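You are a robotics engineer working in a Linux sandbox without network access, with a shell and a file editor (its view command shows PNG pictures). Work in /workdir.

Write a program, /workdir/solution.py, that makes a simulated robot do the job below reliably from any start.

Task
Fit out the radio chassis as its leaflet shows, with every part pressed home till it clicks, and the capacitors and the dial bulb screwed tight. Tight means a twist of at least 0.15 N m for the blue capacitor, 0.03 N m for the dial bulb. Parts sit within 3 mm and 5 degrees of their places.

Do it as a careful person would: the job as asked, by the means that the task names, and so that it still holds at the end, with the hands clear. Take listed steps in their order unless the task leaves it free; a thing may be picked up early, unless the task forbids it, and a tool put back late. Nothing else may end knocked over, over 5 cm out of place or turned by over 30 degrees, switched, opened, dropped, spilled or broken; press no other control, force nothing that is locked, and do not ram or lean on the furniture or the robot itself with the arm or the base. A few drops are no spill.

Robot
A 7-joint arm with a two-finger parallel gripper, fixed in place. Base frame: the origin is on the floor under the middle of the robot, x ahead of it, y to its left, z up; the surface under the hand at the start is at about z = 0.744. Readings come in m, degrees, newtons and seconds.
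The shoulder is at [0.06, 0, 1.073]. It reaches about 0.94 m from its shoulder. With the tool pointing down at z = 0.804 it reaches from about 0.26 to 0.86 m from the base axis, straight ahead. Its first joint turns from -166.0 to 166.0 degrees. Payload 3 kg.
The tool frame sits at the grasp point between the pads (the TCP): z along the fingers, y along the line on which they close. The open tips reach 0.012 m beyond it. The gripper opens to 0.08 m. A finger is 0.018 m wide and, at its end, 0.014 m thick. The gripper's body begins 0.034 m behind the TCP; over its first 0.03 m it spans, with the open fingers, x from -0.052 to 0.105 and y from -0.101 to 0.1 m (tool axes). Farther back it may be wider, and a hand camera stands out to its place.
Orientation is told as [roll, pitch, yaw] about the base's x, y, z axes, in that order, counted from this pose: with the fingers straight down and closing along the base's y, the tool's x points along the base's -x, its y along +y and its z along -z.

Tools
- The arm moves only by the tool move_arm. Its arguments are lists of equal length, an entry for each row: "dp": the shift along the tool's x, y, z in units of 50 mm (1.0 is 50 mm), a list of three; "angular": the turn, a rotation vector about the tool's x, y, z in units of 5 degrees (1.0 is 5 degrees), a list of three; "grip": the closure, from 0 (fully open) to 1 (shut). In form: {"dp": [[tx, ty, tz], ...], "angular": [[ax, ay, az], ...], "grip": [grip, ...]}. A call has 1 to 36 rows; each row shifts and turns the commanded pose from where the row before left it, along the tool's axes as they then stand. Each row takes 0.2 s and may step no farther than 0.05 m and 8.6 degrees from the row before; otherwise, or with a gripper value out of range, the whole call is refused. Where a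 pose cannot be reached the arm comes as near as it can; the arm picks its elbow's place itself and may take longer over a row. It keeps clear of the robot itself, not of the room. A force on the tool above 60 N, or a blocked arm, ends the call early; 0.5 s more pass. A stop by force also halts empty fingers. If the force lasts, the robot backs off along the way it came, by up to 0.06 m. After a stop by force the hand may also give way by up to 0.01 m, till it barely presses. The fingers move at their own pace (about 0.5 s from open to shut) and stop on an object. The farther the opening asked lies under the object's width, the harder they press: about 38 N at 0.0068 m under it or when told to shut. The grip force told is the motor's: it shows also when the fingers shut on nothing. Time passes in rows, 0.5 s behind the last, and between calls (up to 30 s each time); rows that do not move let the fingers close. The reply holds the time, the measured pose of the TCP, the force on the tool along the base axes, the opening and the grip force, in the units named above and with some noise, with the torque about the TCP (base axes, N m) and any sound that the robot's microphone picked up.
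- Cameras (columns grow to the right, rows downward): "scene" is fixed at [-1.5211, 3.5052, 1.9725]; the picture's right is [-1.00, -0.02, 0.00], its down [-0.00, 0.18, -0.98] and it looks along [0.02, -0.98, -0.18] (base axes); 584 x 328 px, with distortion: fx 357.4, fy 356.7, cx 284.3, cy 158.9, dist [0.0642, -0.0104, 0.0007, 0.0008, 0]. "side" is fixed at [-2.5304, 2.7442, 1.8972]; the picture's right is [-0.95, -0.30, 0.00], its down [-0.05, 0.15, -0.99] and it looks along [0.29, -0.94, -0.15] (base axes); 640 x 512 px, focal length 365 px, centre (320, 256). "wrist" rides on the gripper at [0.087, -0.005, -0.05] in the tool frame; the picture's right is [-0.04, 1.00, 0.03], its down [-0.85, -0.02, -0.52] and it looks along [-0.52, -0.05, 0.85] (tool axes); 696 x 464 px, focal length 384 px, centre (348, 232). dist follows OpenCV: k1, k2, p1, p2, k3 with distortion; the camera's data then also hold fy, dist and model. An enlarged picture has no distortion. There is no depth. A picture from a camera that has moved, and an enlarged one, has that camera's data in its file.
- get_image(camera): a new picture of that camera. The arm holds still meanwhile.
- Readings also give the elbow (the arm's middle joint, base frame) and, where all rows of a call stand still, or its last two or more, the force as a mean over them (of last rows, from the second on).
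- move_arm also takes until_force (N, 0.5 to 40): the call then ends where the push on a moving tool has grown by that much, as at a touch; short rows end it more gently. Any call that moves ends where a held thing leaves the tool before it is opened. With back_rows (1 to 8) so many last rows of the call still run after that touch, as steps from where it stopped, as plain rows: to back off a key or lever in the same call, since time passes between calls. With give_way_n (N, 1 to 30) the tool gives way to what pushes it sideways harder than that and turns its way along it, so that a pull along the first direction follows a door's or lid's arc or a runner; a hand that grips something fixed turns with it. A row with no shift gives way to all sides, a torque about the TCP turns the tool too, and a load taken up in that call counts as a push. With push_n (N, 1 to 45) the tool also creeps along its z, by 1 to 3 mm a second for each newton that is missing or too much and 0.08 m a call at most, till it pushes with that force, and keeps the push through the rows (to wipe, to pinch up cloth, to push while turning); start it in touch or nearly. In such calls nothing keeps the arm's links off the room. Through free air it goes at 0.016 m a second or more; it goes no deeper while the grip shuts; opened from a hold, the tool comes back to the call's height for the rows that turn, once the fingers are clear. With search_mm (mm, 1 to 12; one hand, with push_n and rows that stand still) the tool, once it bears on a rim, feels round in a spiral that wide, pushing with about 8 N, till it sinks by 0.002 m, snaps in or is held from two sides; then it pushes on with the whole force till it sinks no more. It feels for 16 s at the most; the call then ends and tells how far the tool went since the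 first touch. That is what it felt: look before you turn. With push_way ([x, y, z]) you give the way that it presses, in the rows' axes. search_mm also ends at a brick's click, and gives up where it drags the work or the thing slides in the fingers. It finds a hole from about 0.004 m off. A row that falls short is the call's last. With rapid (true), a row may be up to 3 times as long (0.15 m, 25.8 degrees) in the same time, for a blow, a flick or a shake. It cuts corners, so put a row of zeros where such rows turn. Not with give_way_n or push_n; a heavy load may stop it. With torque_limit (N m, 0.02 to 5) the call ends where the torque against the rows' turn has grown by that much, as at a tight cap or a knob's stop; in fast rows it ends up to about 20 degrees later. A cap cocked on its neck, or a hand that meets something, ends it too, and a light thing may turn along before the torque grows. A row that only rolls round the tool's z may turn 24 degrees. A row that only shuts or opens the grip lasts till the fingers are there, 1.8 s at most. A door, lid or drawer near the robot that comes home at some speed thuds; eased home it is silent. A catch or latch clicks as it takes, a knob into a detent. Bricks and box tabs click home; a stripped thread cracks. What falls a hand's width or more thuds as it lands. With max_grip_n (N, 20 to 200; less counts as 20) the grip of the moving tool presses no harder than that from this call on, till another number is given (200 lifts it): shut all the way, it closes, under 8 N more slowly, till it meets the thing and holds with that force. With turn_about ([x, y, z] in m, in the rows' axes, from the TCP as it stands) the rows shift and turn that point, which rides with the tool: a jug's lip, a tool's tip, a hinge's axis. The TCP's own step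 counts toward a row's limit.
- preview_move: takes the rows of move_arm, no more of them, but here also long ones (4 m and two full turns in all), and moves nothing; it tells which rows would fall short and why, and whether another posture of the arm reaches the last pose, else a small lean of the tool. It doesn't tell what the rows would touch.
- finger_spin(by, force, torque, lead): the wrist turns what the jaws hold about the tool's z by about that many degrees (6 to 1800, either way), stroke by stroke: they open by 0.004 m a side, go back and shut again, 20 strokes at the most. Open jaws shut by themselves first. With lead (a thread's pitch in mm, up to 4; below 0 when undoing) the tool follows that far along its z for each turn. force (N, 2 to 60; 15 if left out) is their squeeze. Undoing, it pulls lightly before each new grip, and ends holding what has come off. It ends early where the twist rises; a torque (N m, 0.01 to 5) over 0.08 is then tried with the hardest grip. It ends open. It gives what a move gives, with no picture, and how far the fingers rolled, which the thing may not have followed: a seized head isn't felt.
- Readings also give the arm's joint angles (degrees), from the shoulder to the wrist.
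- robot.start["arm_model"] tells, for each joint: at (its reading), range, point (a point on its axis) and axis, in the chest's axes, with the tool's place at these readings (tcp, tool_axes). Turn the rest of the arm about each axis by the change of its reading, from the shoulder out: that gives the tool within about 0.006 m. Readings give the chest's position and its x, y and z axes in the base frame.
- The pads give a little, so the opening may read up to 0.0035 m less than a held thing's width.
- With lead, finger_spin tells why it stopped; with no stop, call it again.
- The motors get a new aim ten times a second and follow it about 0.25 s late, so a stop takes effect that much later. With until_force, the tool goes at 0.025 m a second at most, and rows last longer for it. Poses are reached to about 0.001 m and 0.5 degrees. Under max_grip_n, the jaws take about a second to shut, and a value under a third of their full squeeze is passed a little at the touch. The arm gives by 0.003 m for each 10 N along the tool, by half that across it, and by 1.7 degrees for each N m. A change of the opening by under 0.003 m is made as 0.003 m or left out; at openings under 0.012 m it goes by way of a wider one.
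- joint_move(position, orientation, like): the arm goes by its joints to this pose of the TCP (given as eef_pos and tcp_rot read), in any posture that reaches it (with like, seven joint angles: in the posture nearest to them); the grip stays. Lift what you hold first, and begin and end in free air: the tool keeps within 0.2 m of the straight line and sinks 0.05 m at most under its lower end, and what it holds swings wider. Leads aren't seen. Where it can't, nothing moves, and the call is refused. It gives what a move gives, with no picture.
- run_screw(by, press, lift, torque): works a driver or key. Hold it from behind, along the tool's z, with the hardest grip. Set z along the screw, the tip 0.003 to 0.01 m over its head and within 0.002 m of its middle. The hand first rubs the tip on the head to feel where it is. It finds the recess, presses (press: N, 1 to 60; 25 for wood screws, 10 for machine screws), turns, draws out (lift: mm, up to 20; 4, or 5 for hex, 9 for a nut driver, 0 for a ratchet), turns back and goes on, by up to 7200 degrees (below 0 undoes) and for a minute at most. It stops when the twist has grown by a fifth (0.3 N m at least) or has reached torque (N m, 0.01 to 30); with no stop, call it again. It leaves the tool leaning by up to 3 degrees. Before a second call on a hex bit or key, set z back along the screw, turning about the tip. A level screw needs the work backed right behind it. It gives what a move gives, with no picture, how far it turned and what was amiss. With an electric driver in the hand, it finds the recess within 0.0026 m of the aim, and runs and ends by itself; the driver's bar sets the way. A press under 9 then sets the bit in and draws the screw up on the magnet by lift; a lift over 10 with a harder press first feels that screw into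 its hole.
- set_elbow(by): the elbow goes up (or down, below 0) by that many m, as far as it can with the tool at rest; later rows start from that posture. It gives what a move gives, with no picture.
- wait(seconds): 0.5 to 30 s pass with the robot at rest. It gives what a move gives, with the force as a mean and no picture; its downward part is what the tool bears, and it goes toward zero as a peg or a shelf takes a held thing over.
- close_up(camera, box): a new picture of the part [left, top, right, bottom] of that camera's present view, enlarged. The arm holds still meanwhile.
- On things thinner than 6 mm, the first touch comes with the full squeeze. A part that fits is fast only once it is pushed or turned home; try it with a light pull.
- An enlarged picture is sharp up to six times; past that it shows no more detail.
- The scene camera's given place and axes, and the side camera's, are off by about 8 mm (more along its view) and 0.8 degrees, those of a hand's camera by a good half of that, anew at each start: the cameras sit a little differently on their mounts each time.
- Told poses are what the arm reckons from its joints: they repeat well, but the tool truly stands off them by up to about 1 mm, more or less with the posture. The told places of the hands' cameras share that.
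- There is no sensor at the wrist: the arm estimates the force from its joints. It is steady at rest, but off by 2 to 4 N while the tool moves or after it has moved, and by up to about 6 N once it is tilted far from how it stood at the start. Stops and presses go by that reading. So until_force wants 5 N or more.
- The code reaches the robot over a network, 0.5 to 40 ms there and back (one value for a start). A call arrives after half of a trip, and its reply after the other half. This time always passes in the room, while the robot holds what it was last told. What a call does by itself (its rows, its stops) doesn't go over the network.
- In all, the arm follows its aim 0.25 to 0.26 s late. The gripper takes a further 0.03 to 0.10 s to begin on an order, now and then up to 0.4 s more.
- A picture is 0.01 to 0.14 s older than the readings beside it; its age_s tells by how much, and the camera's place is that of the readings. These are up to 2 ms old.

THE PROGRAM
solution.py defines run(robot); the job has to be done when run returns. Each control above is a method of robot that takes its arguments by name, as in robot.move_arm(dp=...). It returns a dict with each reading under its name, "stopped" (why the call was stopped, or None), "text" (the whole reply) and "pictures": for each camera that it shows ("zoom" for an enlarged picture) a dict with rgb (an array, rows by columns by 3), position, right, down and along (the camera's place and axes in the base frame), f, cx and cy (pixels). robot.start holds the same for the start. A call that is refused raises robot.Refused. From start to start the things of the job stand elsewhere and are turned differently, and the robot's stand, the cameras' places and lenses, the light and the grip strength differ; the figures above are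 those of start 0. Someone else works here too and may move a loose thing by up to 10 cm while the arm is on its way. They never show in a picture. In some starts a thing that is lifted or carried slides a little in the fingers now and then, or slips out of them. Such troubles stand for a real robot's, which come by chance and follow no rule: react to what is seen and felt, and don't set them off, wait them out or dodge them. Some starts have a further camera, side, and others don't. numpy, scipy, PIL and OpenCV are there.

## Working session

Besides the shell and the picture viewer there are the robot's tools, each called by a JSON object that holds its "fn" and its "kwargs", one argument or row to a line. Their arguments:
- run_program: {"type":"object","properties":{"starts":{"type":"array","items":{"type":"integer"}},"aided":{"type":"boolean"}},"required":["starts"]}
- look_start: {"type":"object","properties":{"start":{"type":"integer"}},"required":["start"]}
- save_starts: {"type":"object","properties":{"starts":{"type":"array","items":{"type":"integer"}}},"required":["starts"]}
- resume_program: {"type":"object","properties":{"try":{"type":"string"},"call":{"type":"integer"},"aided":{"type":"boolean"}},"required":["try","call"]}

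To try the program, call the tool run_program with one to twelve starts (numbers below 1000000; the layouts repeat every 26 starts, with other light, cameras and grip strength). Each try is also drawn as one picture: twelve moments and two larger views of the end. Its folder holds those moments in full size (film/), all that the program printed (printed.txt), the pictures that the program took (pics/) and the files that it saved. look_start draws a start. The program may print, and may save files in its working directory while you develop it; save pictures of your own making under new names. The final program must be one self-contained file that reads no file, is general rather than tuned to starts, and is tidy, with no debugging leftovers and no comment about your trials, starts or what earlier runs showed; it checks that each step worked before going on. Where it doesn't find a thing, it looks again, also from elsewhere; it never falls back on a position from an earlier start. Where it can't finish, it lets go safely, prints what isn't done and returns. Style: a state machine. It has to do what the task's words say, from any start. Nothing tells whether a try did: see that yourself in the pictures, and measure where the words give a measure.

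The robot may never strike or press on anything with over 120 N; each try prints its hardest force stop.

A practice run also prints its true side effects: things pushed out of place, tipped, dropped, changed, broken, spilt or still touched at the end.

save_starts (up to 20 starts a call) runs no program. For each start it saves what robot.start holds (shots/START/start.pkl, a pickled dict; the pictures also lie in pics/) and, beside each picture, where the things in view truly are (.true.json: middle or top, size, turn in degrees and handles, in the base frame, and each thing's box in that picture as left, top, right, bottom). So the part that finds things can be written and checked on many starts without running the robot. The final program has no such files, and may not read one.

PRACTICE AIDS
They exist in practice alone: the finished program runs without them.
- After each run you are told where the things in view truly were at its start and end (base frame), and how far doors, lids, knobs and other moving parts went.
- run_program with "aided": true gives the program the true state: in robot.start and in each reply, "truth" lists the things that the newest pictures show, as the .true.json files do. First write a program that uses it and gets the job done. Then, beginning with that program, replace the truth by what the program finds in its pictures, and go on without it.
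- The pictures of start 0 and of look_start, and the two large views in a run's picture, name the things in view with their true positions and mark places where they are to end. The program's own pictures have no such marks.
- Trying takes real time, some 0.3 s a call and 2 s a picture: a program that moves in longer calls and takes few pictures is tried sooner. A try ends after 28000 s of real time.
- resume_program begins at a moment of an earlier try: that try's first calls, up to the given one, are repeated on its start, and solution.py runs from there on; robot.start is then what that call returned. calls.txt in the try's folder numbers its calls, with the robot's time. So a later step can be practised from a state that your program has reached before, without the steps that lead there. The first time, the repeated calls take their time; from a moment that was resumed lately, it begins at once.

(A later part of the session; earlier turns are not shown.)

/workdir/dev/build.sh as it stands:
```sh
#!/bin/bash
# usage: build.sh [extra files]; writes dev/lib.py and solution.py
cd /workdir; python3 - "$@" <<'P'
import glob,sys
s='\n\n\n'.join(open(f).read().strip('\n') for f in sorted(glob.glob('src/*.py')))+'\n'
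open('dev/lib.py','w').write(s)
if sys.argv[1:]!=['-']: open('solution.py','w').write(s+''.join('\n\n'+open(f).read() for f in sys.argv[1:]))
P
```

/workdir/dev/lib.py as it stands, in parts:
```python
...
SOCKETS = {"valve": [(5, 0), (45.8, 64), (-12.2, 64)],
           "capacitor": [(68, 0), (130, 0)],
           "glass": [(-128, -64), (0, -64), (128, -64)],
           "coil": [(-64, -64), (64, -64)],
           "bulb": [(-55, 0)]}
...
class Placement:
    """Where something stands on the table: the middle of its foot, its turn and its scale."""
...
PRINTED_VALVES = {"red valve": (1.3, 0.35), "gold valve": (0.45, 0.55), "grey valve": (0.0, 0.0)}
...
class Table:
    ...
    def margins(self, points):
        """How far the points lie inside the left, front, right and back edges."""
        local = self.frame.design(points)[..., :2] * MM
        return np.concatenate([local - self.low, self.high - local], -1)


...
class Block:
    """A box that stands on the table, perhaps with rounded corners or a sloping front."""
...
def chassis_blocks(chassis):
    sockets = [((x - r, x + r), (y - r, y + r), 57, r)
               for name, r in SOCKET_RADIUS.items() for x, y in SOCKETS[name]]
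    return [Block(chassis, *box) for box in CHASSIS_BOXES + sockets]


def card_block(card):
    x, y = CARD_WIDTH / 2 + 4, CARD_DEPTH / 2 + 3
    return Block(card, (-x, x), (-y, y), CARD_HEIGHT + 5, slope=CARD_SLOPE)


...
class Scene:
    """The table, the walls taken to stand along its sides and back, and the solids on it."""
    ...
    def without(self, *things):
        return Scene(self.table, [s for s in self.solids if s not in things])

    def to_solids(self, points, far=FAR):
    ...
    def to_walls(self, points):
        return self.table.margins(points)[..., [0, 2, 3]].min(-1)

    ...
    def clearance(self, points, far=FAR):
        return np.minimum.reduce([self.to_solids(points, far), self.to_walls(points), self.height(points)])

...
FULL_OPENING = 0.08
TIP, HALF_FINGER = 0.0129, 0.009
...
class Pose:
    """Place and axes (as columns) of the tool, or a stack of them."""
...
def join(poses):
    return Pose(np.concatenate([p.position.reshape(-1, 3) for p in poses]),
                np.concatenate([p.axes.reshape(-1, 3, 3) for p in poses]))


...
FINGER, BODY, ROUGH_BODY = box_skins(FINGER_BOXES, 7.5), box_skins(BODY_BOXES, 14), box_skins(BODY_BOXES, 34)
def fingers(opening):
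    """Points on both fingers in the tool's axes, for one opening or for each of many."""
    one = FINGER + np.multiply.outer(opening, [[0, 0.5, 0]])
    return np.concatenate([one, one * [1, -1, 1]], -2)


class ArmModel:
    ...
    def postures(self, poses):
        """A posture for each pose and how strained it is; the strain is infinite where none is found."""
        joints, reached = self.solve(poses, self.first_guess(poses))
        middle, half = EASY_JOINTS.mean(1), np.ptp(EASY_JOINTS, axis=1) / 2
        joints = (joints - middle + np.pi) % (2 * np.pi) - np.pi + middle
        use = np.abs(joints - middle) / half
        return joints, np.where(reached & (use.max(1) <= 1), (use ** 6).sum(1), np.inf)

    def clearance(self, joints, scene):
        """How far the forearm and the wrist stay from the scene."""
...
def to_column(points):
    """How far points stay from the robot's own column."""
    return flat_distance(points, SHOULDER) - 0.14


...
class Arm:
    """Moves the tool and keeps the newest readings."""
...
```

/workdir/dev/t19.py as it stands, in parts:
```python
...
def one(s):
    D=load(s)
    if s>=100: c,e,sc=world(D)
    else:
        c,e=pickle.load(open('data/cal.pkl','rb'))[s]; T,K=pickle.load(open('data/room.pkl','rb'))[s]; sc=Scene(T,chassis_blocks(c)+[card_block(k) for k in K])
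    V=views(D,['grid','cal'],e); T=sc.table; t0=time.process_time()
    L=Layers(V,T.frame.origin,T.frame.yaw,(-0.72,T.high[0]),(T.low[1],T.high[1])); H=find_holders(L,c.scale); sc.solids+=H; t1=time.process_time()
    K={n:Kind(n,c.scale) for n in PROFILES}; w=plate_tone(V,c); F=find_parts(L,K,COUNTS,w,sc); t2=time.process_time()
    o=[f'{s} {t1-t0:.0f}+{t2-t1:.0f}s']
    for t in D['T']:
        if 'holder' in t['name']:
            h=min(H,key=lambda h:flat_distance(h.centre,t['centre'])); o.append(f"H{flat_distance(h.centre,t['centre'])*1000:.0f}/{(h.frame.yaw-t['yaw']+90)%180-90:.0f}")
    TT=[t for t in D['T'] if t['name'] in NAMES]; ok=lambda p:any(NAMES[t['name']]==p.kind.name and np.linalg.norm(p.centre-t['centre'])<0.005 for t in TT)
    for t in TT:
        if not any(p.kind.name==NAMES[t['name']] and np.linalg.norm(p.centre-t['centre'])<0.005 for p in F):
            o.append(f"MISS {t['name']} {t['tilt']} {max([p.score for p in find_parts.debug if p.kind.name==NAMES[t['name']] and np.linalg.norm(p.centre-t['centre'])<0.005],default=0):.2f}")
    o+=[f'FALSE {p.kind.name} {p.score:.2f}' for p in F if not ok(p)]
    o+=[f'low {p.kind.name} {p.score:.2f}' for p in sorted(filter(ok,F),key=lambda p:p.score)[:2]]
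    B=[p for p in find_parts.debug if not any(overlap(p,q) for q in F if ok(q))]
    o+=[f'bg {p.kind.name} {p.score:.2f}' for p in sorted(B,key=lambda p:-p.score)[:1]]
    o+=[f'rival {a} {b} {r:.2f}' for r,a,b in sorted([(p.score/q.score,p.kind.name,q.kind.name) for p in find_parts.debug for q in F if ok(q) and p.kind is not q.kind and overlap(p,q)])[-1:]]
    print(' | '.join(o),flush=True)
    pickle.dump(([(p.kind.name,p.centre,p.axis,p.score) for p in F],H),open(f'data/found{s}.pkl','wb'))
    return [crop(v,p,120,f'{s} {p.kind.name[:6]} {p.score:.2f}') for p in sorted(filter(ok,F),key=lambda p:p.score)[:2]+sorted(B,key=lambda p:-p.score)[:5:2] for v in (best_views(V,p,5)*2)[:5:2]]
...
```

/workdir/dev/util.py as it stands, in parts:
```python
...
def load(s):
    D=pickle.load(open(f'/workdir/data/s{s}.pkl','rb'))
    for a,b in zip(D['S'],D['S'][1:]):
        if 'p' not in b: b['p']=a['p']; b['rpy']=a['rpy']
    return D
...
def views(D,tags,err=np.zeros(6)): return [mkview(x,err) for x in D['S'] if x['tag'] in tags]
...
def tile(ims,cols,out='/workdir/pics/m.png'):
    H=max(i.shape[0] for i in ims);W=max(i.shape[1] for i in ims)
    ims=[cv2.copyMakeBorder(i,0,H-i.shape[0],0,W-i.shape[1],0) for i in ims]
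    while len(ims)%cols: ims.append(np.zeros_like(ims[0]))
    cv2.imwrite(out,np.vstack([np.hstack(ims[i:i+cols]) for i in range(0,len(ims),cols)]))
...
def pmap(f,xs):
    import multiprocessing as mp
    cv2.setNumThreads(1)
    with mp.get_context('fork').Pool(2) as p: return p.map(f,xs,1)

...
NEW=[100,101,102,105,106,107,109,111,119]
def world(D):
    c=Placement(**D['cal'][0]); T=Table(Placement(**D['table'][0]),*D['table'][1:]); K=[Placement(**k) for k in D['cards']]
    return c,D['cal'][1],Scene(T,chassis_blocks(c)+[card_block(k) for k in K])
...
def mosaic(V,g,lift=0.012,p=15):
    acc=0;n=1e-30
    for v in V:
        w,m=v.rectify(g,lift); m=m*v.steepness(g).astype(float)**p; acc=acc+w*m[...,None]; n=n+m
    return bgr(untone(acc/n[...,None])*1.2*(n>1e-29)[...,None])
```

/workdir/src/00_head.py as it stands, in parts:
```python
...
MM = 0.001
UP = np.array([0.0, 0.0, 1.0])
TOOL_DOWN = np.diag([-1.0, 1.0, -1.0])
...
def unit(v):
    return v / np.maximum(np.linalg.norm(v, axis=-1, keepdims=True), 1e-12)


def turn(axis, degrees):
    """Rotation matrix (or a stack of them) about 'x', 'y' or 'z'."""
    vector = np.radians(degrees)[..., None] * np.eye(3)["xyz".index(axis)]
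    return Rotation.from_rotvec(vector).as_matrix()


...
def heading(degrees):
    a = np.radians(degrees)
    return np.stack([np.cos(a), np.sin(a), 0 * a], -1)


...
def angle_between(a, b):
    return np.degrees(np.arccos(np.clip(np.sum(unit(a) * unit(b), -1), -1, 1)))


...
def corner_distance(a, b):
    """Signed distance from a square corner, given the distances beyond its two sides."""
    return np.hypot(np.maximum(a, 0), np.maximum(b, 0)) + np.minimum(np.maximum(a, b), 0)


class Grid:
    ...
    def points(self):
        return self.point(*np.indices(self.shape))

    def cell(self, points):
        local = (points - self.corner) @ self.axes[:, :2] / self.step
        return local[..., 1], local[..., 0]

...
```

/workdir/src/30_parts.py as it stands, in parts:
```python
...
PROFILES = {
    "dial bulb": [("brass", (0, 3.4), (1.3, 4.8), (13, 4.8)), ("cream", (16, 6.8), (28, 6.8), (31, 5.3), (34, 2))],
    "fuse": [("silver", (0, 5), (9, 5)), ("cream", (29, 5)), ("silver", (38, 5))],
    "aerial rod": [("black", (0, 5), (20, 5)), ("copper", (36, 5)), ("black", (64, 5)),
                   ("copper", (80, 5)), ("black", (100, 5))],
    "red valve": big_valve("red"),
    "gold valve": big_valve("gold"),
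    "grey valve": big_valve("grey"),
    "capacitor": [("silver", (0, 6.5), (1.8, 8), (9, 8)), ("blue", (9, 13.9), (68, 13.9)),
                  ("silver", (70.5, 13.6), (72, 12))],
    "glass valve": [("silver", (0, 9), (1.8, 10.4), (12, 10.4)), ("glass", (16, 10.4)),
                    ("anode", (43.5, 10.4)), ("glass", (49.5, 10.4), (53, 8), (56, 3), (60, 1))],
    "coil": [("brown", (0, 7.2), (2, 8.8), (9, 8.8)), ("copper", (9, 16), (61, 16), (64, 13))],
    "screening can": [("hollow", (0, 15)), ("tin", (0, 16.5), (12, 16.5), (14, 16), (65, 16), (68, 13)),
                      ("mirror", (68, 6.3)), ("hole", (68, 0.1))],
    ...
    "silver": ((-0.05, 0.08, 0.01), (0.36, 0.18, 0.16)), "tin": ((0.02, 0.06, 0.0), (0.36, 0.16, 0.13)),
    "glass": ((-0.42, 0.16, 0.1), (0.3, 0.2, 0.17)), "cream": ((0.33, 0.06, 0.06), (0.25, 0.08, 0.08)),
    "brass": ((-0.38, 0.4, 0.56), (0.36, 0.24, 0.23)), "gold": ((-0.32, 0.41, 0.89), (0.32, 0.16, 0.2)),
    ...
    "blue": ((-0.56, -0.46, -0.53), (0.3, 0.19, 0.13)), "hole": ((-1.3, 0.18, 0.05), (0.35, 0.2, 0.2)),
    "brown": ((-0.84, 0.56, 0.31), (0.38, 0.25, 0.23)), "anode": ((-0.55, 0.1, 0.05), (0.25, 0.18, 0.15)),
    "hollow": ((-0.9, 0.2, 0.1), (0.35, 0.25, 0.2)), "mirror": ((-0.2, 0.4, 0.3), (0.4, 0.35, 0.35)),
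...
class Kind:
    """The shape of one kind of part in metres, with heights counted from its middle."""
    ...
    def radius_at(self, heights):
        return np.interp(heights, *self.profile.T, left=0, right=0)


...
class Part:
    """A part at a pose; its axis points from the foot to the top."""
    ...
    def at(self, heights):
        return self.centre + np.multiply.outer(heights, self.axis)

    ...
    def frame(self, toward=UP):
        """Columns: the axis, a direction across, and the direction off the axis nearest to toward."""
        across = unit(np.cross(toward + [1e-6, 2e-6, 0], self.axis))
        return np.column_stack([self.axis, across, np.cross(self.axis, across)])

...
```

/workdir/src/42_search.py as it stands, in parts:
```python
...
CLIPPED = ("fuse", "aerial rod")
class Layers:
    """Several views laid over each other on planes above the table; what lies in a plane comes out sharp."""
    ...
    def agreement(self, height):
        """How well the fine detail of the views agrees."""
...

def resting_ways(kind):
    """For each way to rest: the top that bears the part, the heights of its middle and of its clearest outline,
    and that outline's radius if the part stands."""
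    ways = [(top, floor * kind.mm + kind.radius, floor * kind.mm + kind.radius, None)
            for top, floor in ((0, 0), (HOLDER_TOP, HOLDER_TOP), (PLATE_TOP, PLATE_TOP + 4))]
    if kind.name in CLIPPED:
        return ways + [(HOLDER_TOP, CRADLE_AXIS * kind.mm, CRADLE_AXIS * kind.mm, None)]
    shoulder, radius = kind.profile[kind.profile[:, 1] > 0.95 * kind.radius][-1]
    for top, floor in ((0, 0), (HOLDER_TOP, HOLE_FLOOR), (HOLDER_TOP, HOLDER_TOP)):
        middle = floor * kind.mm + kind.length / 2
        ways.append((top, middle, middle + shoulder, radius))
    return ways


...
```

View /workdir/pics/m.png

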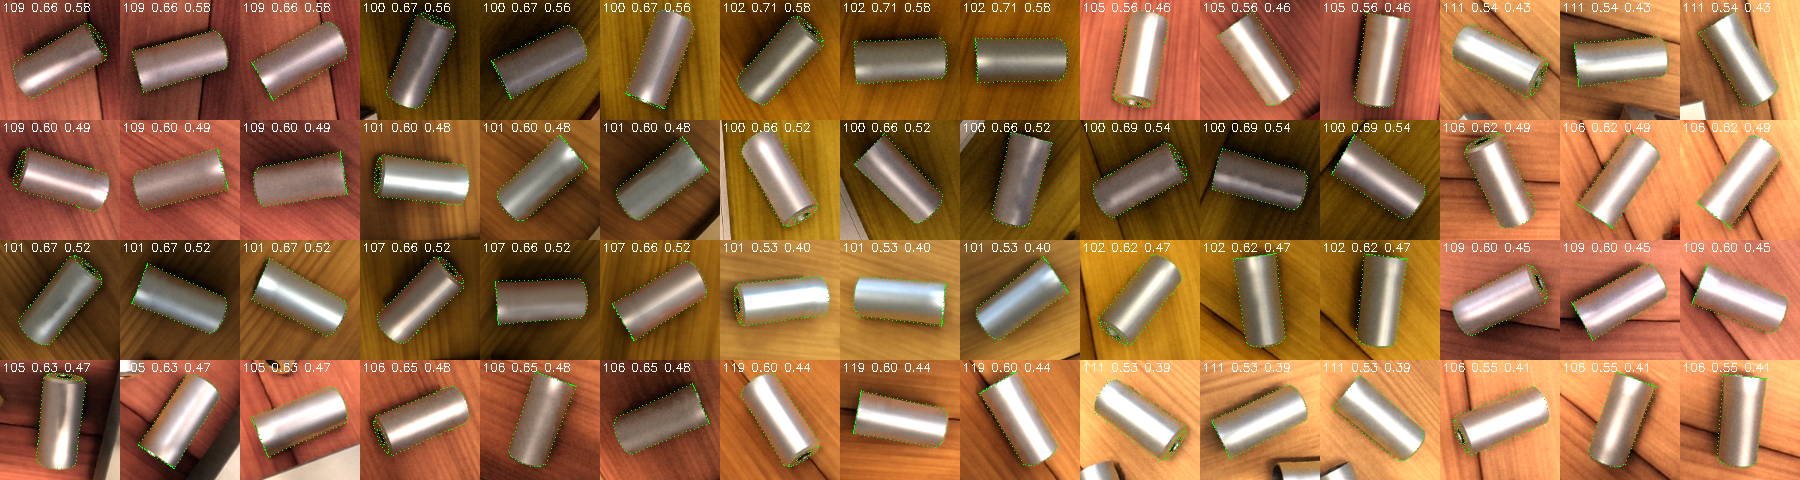

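```bash
cd /workdir
python3 - <<'P'
s=open('src/30_parts.py').read()
s=s.replace('"anode": ((-0.55, 0.1, 0.05), (0.25, 0.18, 0.15))','"anode": ((-0.45, 0.17, 0.1), (0.25, 0.21, 0.18))').replace('"glass": ((-0.42, 0.16, 0.1), (0.3, 0.2, 0.17))','"glass": ((-0.38, 0.28, 0.19), (0.27, 0.23, 0.2))')
open('src/30_parts.py','w').write(s)
s=open('src/42_search.py').read()
s=s.replace('''def resting_ways''','''class Clutter:
    """Whatever else rises from the table, as one solid."""
    LEVELS = np.arange(0, 0.046, 0.004)

    def __init__(self, layers, scene):
        self.grid, points = layers.grid, layers.grid.points()
        best = np.argmax([layers.agreement(level) + (0.08 if level == 0 else -level) for level in self.LEVELS], 0)
        heights = self.LEVELS[cv2.medianBlur(best.astype(np.uint8), 5)]
        known = scene.to_solids(points + 0.01 * UP, 0.02) < 0.012
        raised = (heights > 0.006) & ~known & (scene.table.margins(points).min(-1) > 0.04)
        raised = ndimage.binary_opening(ndimage.binary_fill_holes(raised), cv2.getStructuringElement(cv2.MORPH_ELLIPSE, (7, 7)))
        raised = ndimage.binary_erosion(raised)
        raised[0, 0] = True
        aside, nearest = ndimage.distance_transform_edt(~raised, return_indices=True)
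        self.aside = self.grid.step * np.float32(aside - ndimage.distance_transform_edt(raised))
        self.tops = np.float32(ndimage.maximum_filter(heights * raised, 5)[tuple(nearest)] + 2 * MM)
        low, high = points.min((0, 1)), points.max((0, 1)) + UP * self.tops.max()
        self.centre, self.extent = (high + low) / 2, (high - low) / 2

    def distance(self, points):
        cells = tuple(np.clip(np.round(c).astype(int), 0, n - 1) for c, n in zip(self.grid.cell(points), self.grid.shape))
        return corner_distance(self.aside[cells], points[:, 2] - self.grid.corner[2] - self.tops[cells])


def resting_ways''')
open('src/42_search.py','w').write(s)
P
cat > src/60_plan.py <<'P'
# ---------------------------------------------------------------- choosing grasps and places

# Heights over the foot (design mm) at which parts are gripped: from the top, then from the side, the best first.
GRIPS = {"dial bulb": (31, (30.5, 23)), "fuse": (None, (19,)), "aerial rod": (None, (50, 35, 65)),
         "capacitor": (64, (56, 48, 38, 26)), "glass valve": (49, (46, 38, 28, 17)), "coil": (56, (50, 44, 35, 23)),
         "screening can": (61, (54, 46, 36, 26)), **dict.fromkeys(PRINTED_VALVES, (77, (49, 45)))}
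FIT, STAND, LAY = range(3)


@dataclass
class Grasp:
    """How to take a part, and whether it can then be fitted, stood up, or only laid down elsewhere."""
    pose: Pose
    opening: float
    width: float
    use: int
    cost: float

    def way_out(self):
        """The steepest direction along the pads."""
        closing = self.pose.axes[:, 1]
        return unit(UP - closing[2] * closing)


def shortfall(gap, least, ample):
    return np.where(gap < least * MM, np.inf, 5 * (np.maximum(ample - gap / MM, 0) / (ample - least)) ** 2)


def tightness(poses, openings, scene):
    """The cost of the hand's nearness to things; infinite where it does not fit."""
    tips, body = poses.world(fingers(openings)), poses.world(BODY)
    return (0.3 * shortfall(scene.height(tips).min(1), 1, 3) + 0.3 * shortfall(scene.height(body).min(1), 3, 9)
            + shortfall(scene.to_solids(tips, 0.006).min(1), 0.7, 6)
            + shortfall(scene.to_solids(body, 0.012).min(1), 3, 12)
            + shortfall(np.minimum(scene.to_walls(body[:, ::3]), to_column(body[:, ::3])).min(1), 8, 30))


def choose(arm, scene, poses, openings, cost):
    """Index and total cost of the best pose that is within reach and clear; the cost is infinite if none is."""
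    joints, strain = arm.model.postures(poses)
    cost = cost + 0.6 * strain + 0.1 * np.linalg.norm(joints - arm.joints, axis=1)
    openings, order = np.broadcast_to(openings, cost.shape), np.argsort(cost)
    totals = np.full(len(cost) + 1, np.inf)
    for some in np.split(order, range(60, len(order), 60)):
        if not len(some) or cost[some[0]] >= totals.min():
            break
        totals[some] = (cost[some] + tightness(poses[some], openings[some], scene)
                        + shortfall(arm.model.clearance(joints[some], scene), 12, 40))
    return np.argmin(totals), totals.min()


def finger_reach(lean):
    """How far a finger's lowest corner passes the grasp point toward the axis of a part."""
    return TIP * np.cos(np.radians(lean)) + HALF_FINGER * np.abs(np.sin(np.radians(lean)))


def grasp_shapes(part):
    """Rows of use, lean toward the part's top, twist, height, distance from the axis, width and cost."""
    kind, lies = part.kind, abs(part.axis[2]) < 0.7
    top, sides = GRIPS[kind.name]
    bites = np.maximum([kind.radius - 3 * MM, 0.35 * kind.radius], 3.2 * MM) if lies else [np.inf]
    if kind.name == "aerial rod":
        bites[0] = 7 * MM
    hand = np.concatenate([FINGER, BODY])
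    for lean, twist, (rank, grip), (shallow, bite) in product((50, 45, 40, 35, 20, 10, 0, -10, -20, -35, -45), (0, 180),
                                                              enumerate(sides), enumerate(bites)):
        height, offset = grip * kind.mm - kind.length / 2, max(finger_reach(lean) - bite, 0)
        use, cost = LAY, 7 + abs(lean) / 45 + 30 * abs(height)
        over_foot = grip * kind.mm + (hand @ (turn("y", lean) @ TOOL_DOWN @ turn("z", twist))[0]).min()
        if kind.name == "fuse" and abs(lean) == 20:
            use, cost, height = FIT, 0, np.sign(lean) * 2 * MM
        elif kind.name == "aerial rod" and abs(lean) <= 20 and rank == 0:
            use, cost = FIT, abs(lean) / 15
        elif top and lean >= 35 and over_foot > 3.5 * MM:
            use, cost = STAND, abs(lean - 46) / 10 + 0.3 * (rank + shortfall(over_foot, 3, 12)) + (0 if lies else 5)
        yield use, lean, twist, height, offset, 2 * kind.radius, cost + 1.5 * shallow
    if lies:
        for twist, (shallow, bite) in product((90, 270), enumerate(bites)):
            yield LAY, 0, twist, 0, TIP - bite, kind.length, 8.5 + shallow
    elif top:
        height = top * kind.mm - kind.length / 2
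        yield FIT, 90, 0, height, 0, 2 * kind.radius_at(height - 8 * MM), 0


def plan_grasp(arm, scene, part, failed=(), uses=(FIT, STAND, LAY)):
    """The best grasp for the part that is unlike the failed poses, or None."""
    rolls = range(-36, 37, 9) if abs(part.axis[2]) < 0.7 else range(0, 360, 10)
    options = np.array([(*shape, roll, gap) for shape in grasp_shapes(part) if shape[0] in uses
                        for roll in rolls for gap in (7 * MM, 3 * MM) if shape[5] + 2 * gap < FULL_OPENING])
    use, lean, twist, height, offset, width, cost, roll, gap = options.reshape(-1, 9).T
    rolled = part.frame() @ turn("x", roll)
    poses = Pose(part.at(height) + offset[:, None] * rolled[..., 2], rolled @ turn("y", lean) @ TOOL_DOWN @ turn("z", twist))
    cost = cost + 7 * np.abs(poses.axes[:, 2, 1]) + 1.5 * (gap < 5 * MM)
    for pose in failed:
        unlike = np.linalg.norm(poses.position - pose.position, axis=1) / 0.012 + angle_between(poses.axes[..., 2], pose.axes[:, 2]) / 25
        cost = cost + 5 * np.exp(-unlike ** 2) * (poses.axes[..., 1] @ pose.axes[:, 1]) ** 2
    steep = np.flatnonzero(poses.axes[:, 2, 2] < -0.55)
    best, total = choose(arm, scene.without(part), poses[steep], (width + 2 * gap)[steep], cost[steep])
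    if np.isinf(total):
        return None
    best = steep[best]
    plan_grasp.debug = options[best]
    return Grasp(poses[best], width[best] + 2 * gap[best], width[best], int(use[best]), total)
P
cat > dev/t22.py <<'P'
from util import *
import types
ORDER=[('dial bulb',(-55,0,48.5)),('fuse',(-118,0,62)),('aerial rod',(-105,64,102)),('gold valve',(5,0,48.5)),('grey valve',(45.8,64,48.5)),('red valve',(-12.2,64,48.5))]+[(n,(*p,48.5)) for n,k in(('capacitor','capacitor'),('glass valve','glass'),('coil','coil'),('screening can','glass')) for p in SOCKETS[k]]
def one(s):
    D=load(s)
    if s>=100: c,e,sc=world(D)
    else:
        c,e=pickle.load(open('data/cal.pkl','rb'))[s]; T,K=pickle.load(open('data/room.pkl','rb'))[s]; sc=Scene(T,chassis_blocks(c)+[card_block(k) for k in K])
    F,H=pickle.load(open(f'data/found{s}.pkl','rb')); K={n:Kind(n,c.scale) for n in PROFILES}; T=sc.table
    F=[Part(K[n],p,a) for n,p,a,_ in F]; sc.solids+=H+F
    V=views(D,['grid','cal'],e); L=Layers(V,T.frame.origin,T.frame.yaw,(-0.72,T.high[0]),(T.low[1],T.high[1])); C=Clutter(L,sc)
    if s>=100: sc.solids.append(C)
    else: sc.solids+=[Block(Placement(np.array([*t['centre'][:2],T.frame.origin[2]]),t['yaw'],1),(-500*t['size'][0],500*t['size'][0]),(-500*t['size'][1],500*t['size'][1]),1000*t['size'][2]) for t in D['T'] if 'block' in t['name'] or 'wedge' in t['name']]
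    im=mosaic(V,L.grid); im[(C.aside>0)&(C.aside<.003)]=(0,255,0)
    arm=Arm(types.SimpleNamespace(start=D['start'])); o=[str(s)]; t0=time.process_time()
    seats=[Part(K[n],c.world(p),heading(c.yaw)) if n in CLIPPED else Part(K[n],c.world(p)+UP*K[n].length/2,UP) for n,p in ORDER]
    for p in F:
        i=max(i for i,(n,_) in enumerate(ORDER) if n==p.kind.name); later=Scene(T,[x for x in sc.solids if not(isinstance(x,Part) and x.kind.name in [n for n,_ in ORDER[:i]] and x.kind is not p.kind)]+seats[:i])
        g=plan_grasp(arm,later,p)
        if g is None or g.cost>6:
            d=plan_grasp.debug; g0=plan_grasp(arm,sc,p); f=lambda g,d:'NONE' if g is None else f'u{g.use} c{g.cost:.0f} l{d[1]:.0f} t{d[2]:.0f} r{d[7]:.0f}'
            o.append(f'{p.kind.name[:6]} {f(g,d)} (now {f(g0,plan_grasp.debug)})'); cv2.circle(im,np.int32(L.grid.cell(p.centre))[::-1],22,(0,0,255) if g is None else (255,255,0))
    print(' | '.join(o),round(time.process_time()-t0),flush=True); im=im[::-1][60:].copy(); cv2.putText(im,str(s),(5,20),0,0.7,(255,255,255),2); return im
tile(pmap(one,[int(a) for a in sys.argv[1:]] or NEW),3)
P
dev/build.sh -; export OMP_NUM_THREADS=1; python3 dev/t22.py
```

```text
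101 | grey v u2 c17 l10 t0 r-18 (now u2 c17 l10 t0 r-18) | capaci u2 c9 l20 t0 r0 (now u2 c9 l20 t0 r0) | gold v NONE (now NONE) | dial b u2 c8 l20 t0 r0 (now u2 c8 l20 t0 r0) | red va NONE (now NONE) | glass  u2 c10 l0 t270 r-9 (now u2 c10 l0 t270 r-9) | glass  u2 c10 l-20 t180 r0 (now u2 c10 l-20 t180 r0) | glass  u2 c9 l-10 t0 r0 (now u2 c9 l-10 t180 r0) 4
100 | screen u2 c10 l0 t90 r0 (now u2 c10 l0 t90 r0) | screen u1 c8 l35 t180 r9 (now u1 c8 l35 t180 r9) | gold v NONE (now NONE) | grey v NONE (now NONE) | coil u2 c10 l20 t0 r0 (now u2 c10 l-10 t180 r0) | red va u1 c8 l35 t180 r9 (now u1 c8 l35 t180 r9) | glass  u2 c8 l-10 t0 r0 (now u2 c8 l-10 t0 r0) | glass  u2 c8 l20 t0 r0 (now u2 c8 l20 t0 r0) 4
102 | capaci u2 c7 l0 t0 r0 (now u2 c7 l0 t0 r0) | screen u2 c12 l0 t270 r18 (now u2 c12 l0 t270 r18) | screen NONE (now NONE) | red va u2 c9 l10 t0 r0 (now u2 c9 l10 t0 r0) | coil u2 c8 l-10 t0 r0 (now u2 c11 l0 t270 r-27) | capaci u2 c11 l0 t90 r36 (now u2 c11 l0 t90 r36) | glass  NONE (now NONE) | glass  u2 c13 l0 t180 r9 (now NONE) 5
105 | screen u2 c12 l0 t90 r-18 (now u2 c12 l0 t270 r-18) | dial b u2 c9 l0 t180 r0 (now u2 c9 l0 t180 r0) | capaci NONE (now NONE) | coil u2 c8 l0 t0 r0 (now u2 c8 l0 t180 r0) | coil u2 c17 l20 t0 r-9 (now u2 c17 l20 t0 r-9) | screen u2 c8 l20 t0 r0 (now u2 c8 l20 t0 r0) | glass  u2 c11 l0 t270 r0 (now u2 c11 l0 t270 r0) | glass  u2 c14 l-20 t0 r9 (now u2 c17 l-20 t180 r9) 5
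106 | grey v NONE (now NONE) | gold v NONE (now NONE) | coil u2 c8 l10 t0 r0 (now u2 c8 l10 t0 r0) | coil u2 c8 l-20 t180 r0 (now u2 c8 l-20 t180 r0) | screen u2 c8 l-10 t180 r0 (now u2 c8 l-20 t180 r0) | capaci u2 c10 l0 t0 r0 (now u2 c10 l0 t0 r0) | screen u2 c8 l20 t0 r0 (now u1 c6 l40 t0 r0) | glass  u2 c11 l20 t0 r0 (now u2 c11 l20 t0 r0) | glass  u2 c9 l-10 t180 r0 (now u2 c9 l-10 t180 r0) 5
107 | screen u2 c10 l0 t270 r18 (now u2 c10 l0 t90 r18) | grey v NONE (now NONE) | capaci u2 c13 l20 t180 r-9 (now u2 c13 l20 t180 r-9) | coil u2 c8 l0 t0 r0 (now u2 c8 l0 t0 r0) | gold v u2 c9 l-20 t0 r0 (now u2 c9 l-20 t0 r0) | capaci u2 c8 l-10 t180 r0 (now u2 c8 l-10 t180 r0) | screen u2 c8 l0 t0 r0 (now u2 c8 l0 t0 r0) | dial b u2 c16 l0 t270 r-9 (now u2 c16 l0 t270 r-9) | glass  u2 c8 l0 t0 r0 (now u2 c8 l0 t0 r0) | glass  u2 c8 l0 t0 r0 (now u2 c8 l0 t0 r0) | glass  u2 c11 l35 t0 r0 (now u2 c15 l20 t0 r0) 6
109 | screen u2 c8 l0 t0 r0 (now u2 c8 l0 t0 r0) | gold v NONE (now NONE) | screen u2 c10 l0 t270 r18 (now u2 c10 l0 t270 r18) | red va u2 c10 l-10 t180 r9 (now u2 c10 l-10 t180 r9) | coil u2 c12 l0 t90 r9 (now u2 c10 l0 t90 r9) | dial b u2 c7 l0 t0 r0 (now u2 c7 l0 t0 r0) | capaci u2 c9 l-20 t180 r0 (now u2 c9 l-20 t180 r0) | glass  u2 c12 l-20 t180 r0 (now u2 c12 l-20 t180 r0) | glass  u2 c9 l-20 t180 r0 (now u2 c9 l-20 t180 r0) 4
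111 | capaci u2 c8 l-10 t0 r0 (now u2 c8 l-10 t0 r0) | grey v u2 c10 l-10 t0 r9 (now u2 c10 l-10 t0 r9) | coil NONE (now NONE) | dial b u2 c10 l-10 t180 r0 (now u2 c10 l-10 t180 r0) | gold v NONE (now NONE) | red va u2 c11 l-20 t180 r9 (now u2 c11 l-20 t180 r9) | screen u2 c11 l-35 t180 r-9 (now u1 c8 l40 t0 r-9) | capaci NONE (now NONE) | screen u2 c12 l0 t90 r9 (now u1 c7 l40 t0 r-9) | glass  u2 c13 l10 t0 r0 (now u2 c13 l10 t0 r0) | glass  u2 c11 l0 t180 r0 (now u2 c11 l0 t180 r0) | glass  NONE (now u2 c13 l-20 t180 r0) 7
119 | capaci u2 c11 l-35 t180 r0 (now u2 c11 l-35 t180 r0) | screen u2 c8 l-20 t180 r0 (now u2 c8 l-20 t180 r0) | coil u2 c8 l10 t0 r0 (now u2 c8 l10 t0 r0) | screen u2 c8 l10 t0 r0 (now u2 c8 l10 t0 r0) | dial b NONE (now NONE) | screen u2 c9 l-20 t180 r0 (now u2 c9 l-20 t180 r0) | capaci NONE (now NONE) | glass  u2 c12 l0 t270 r0 (now u2 c11 l0 t270 r0) | glass  u2 c8 l10 t0 r0 (now u2 c8 l10 t0 r0) 5
```

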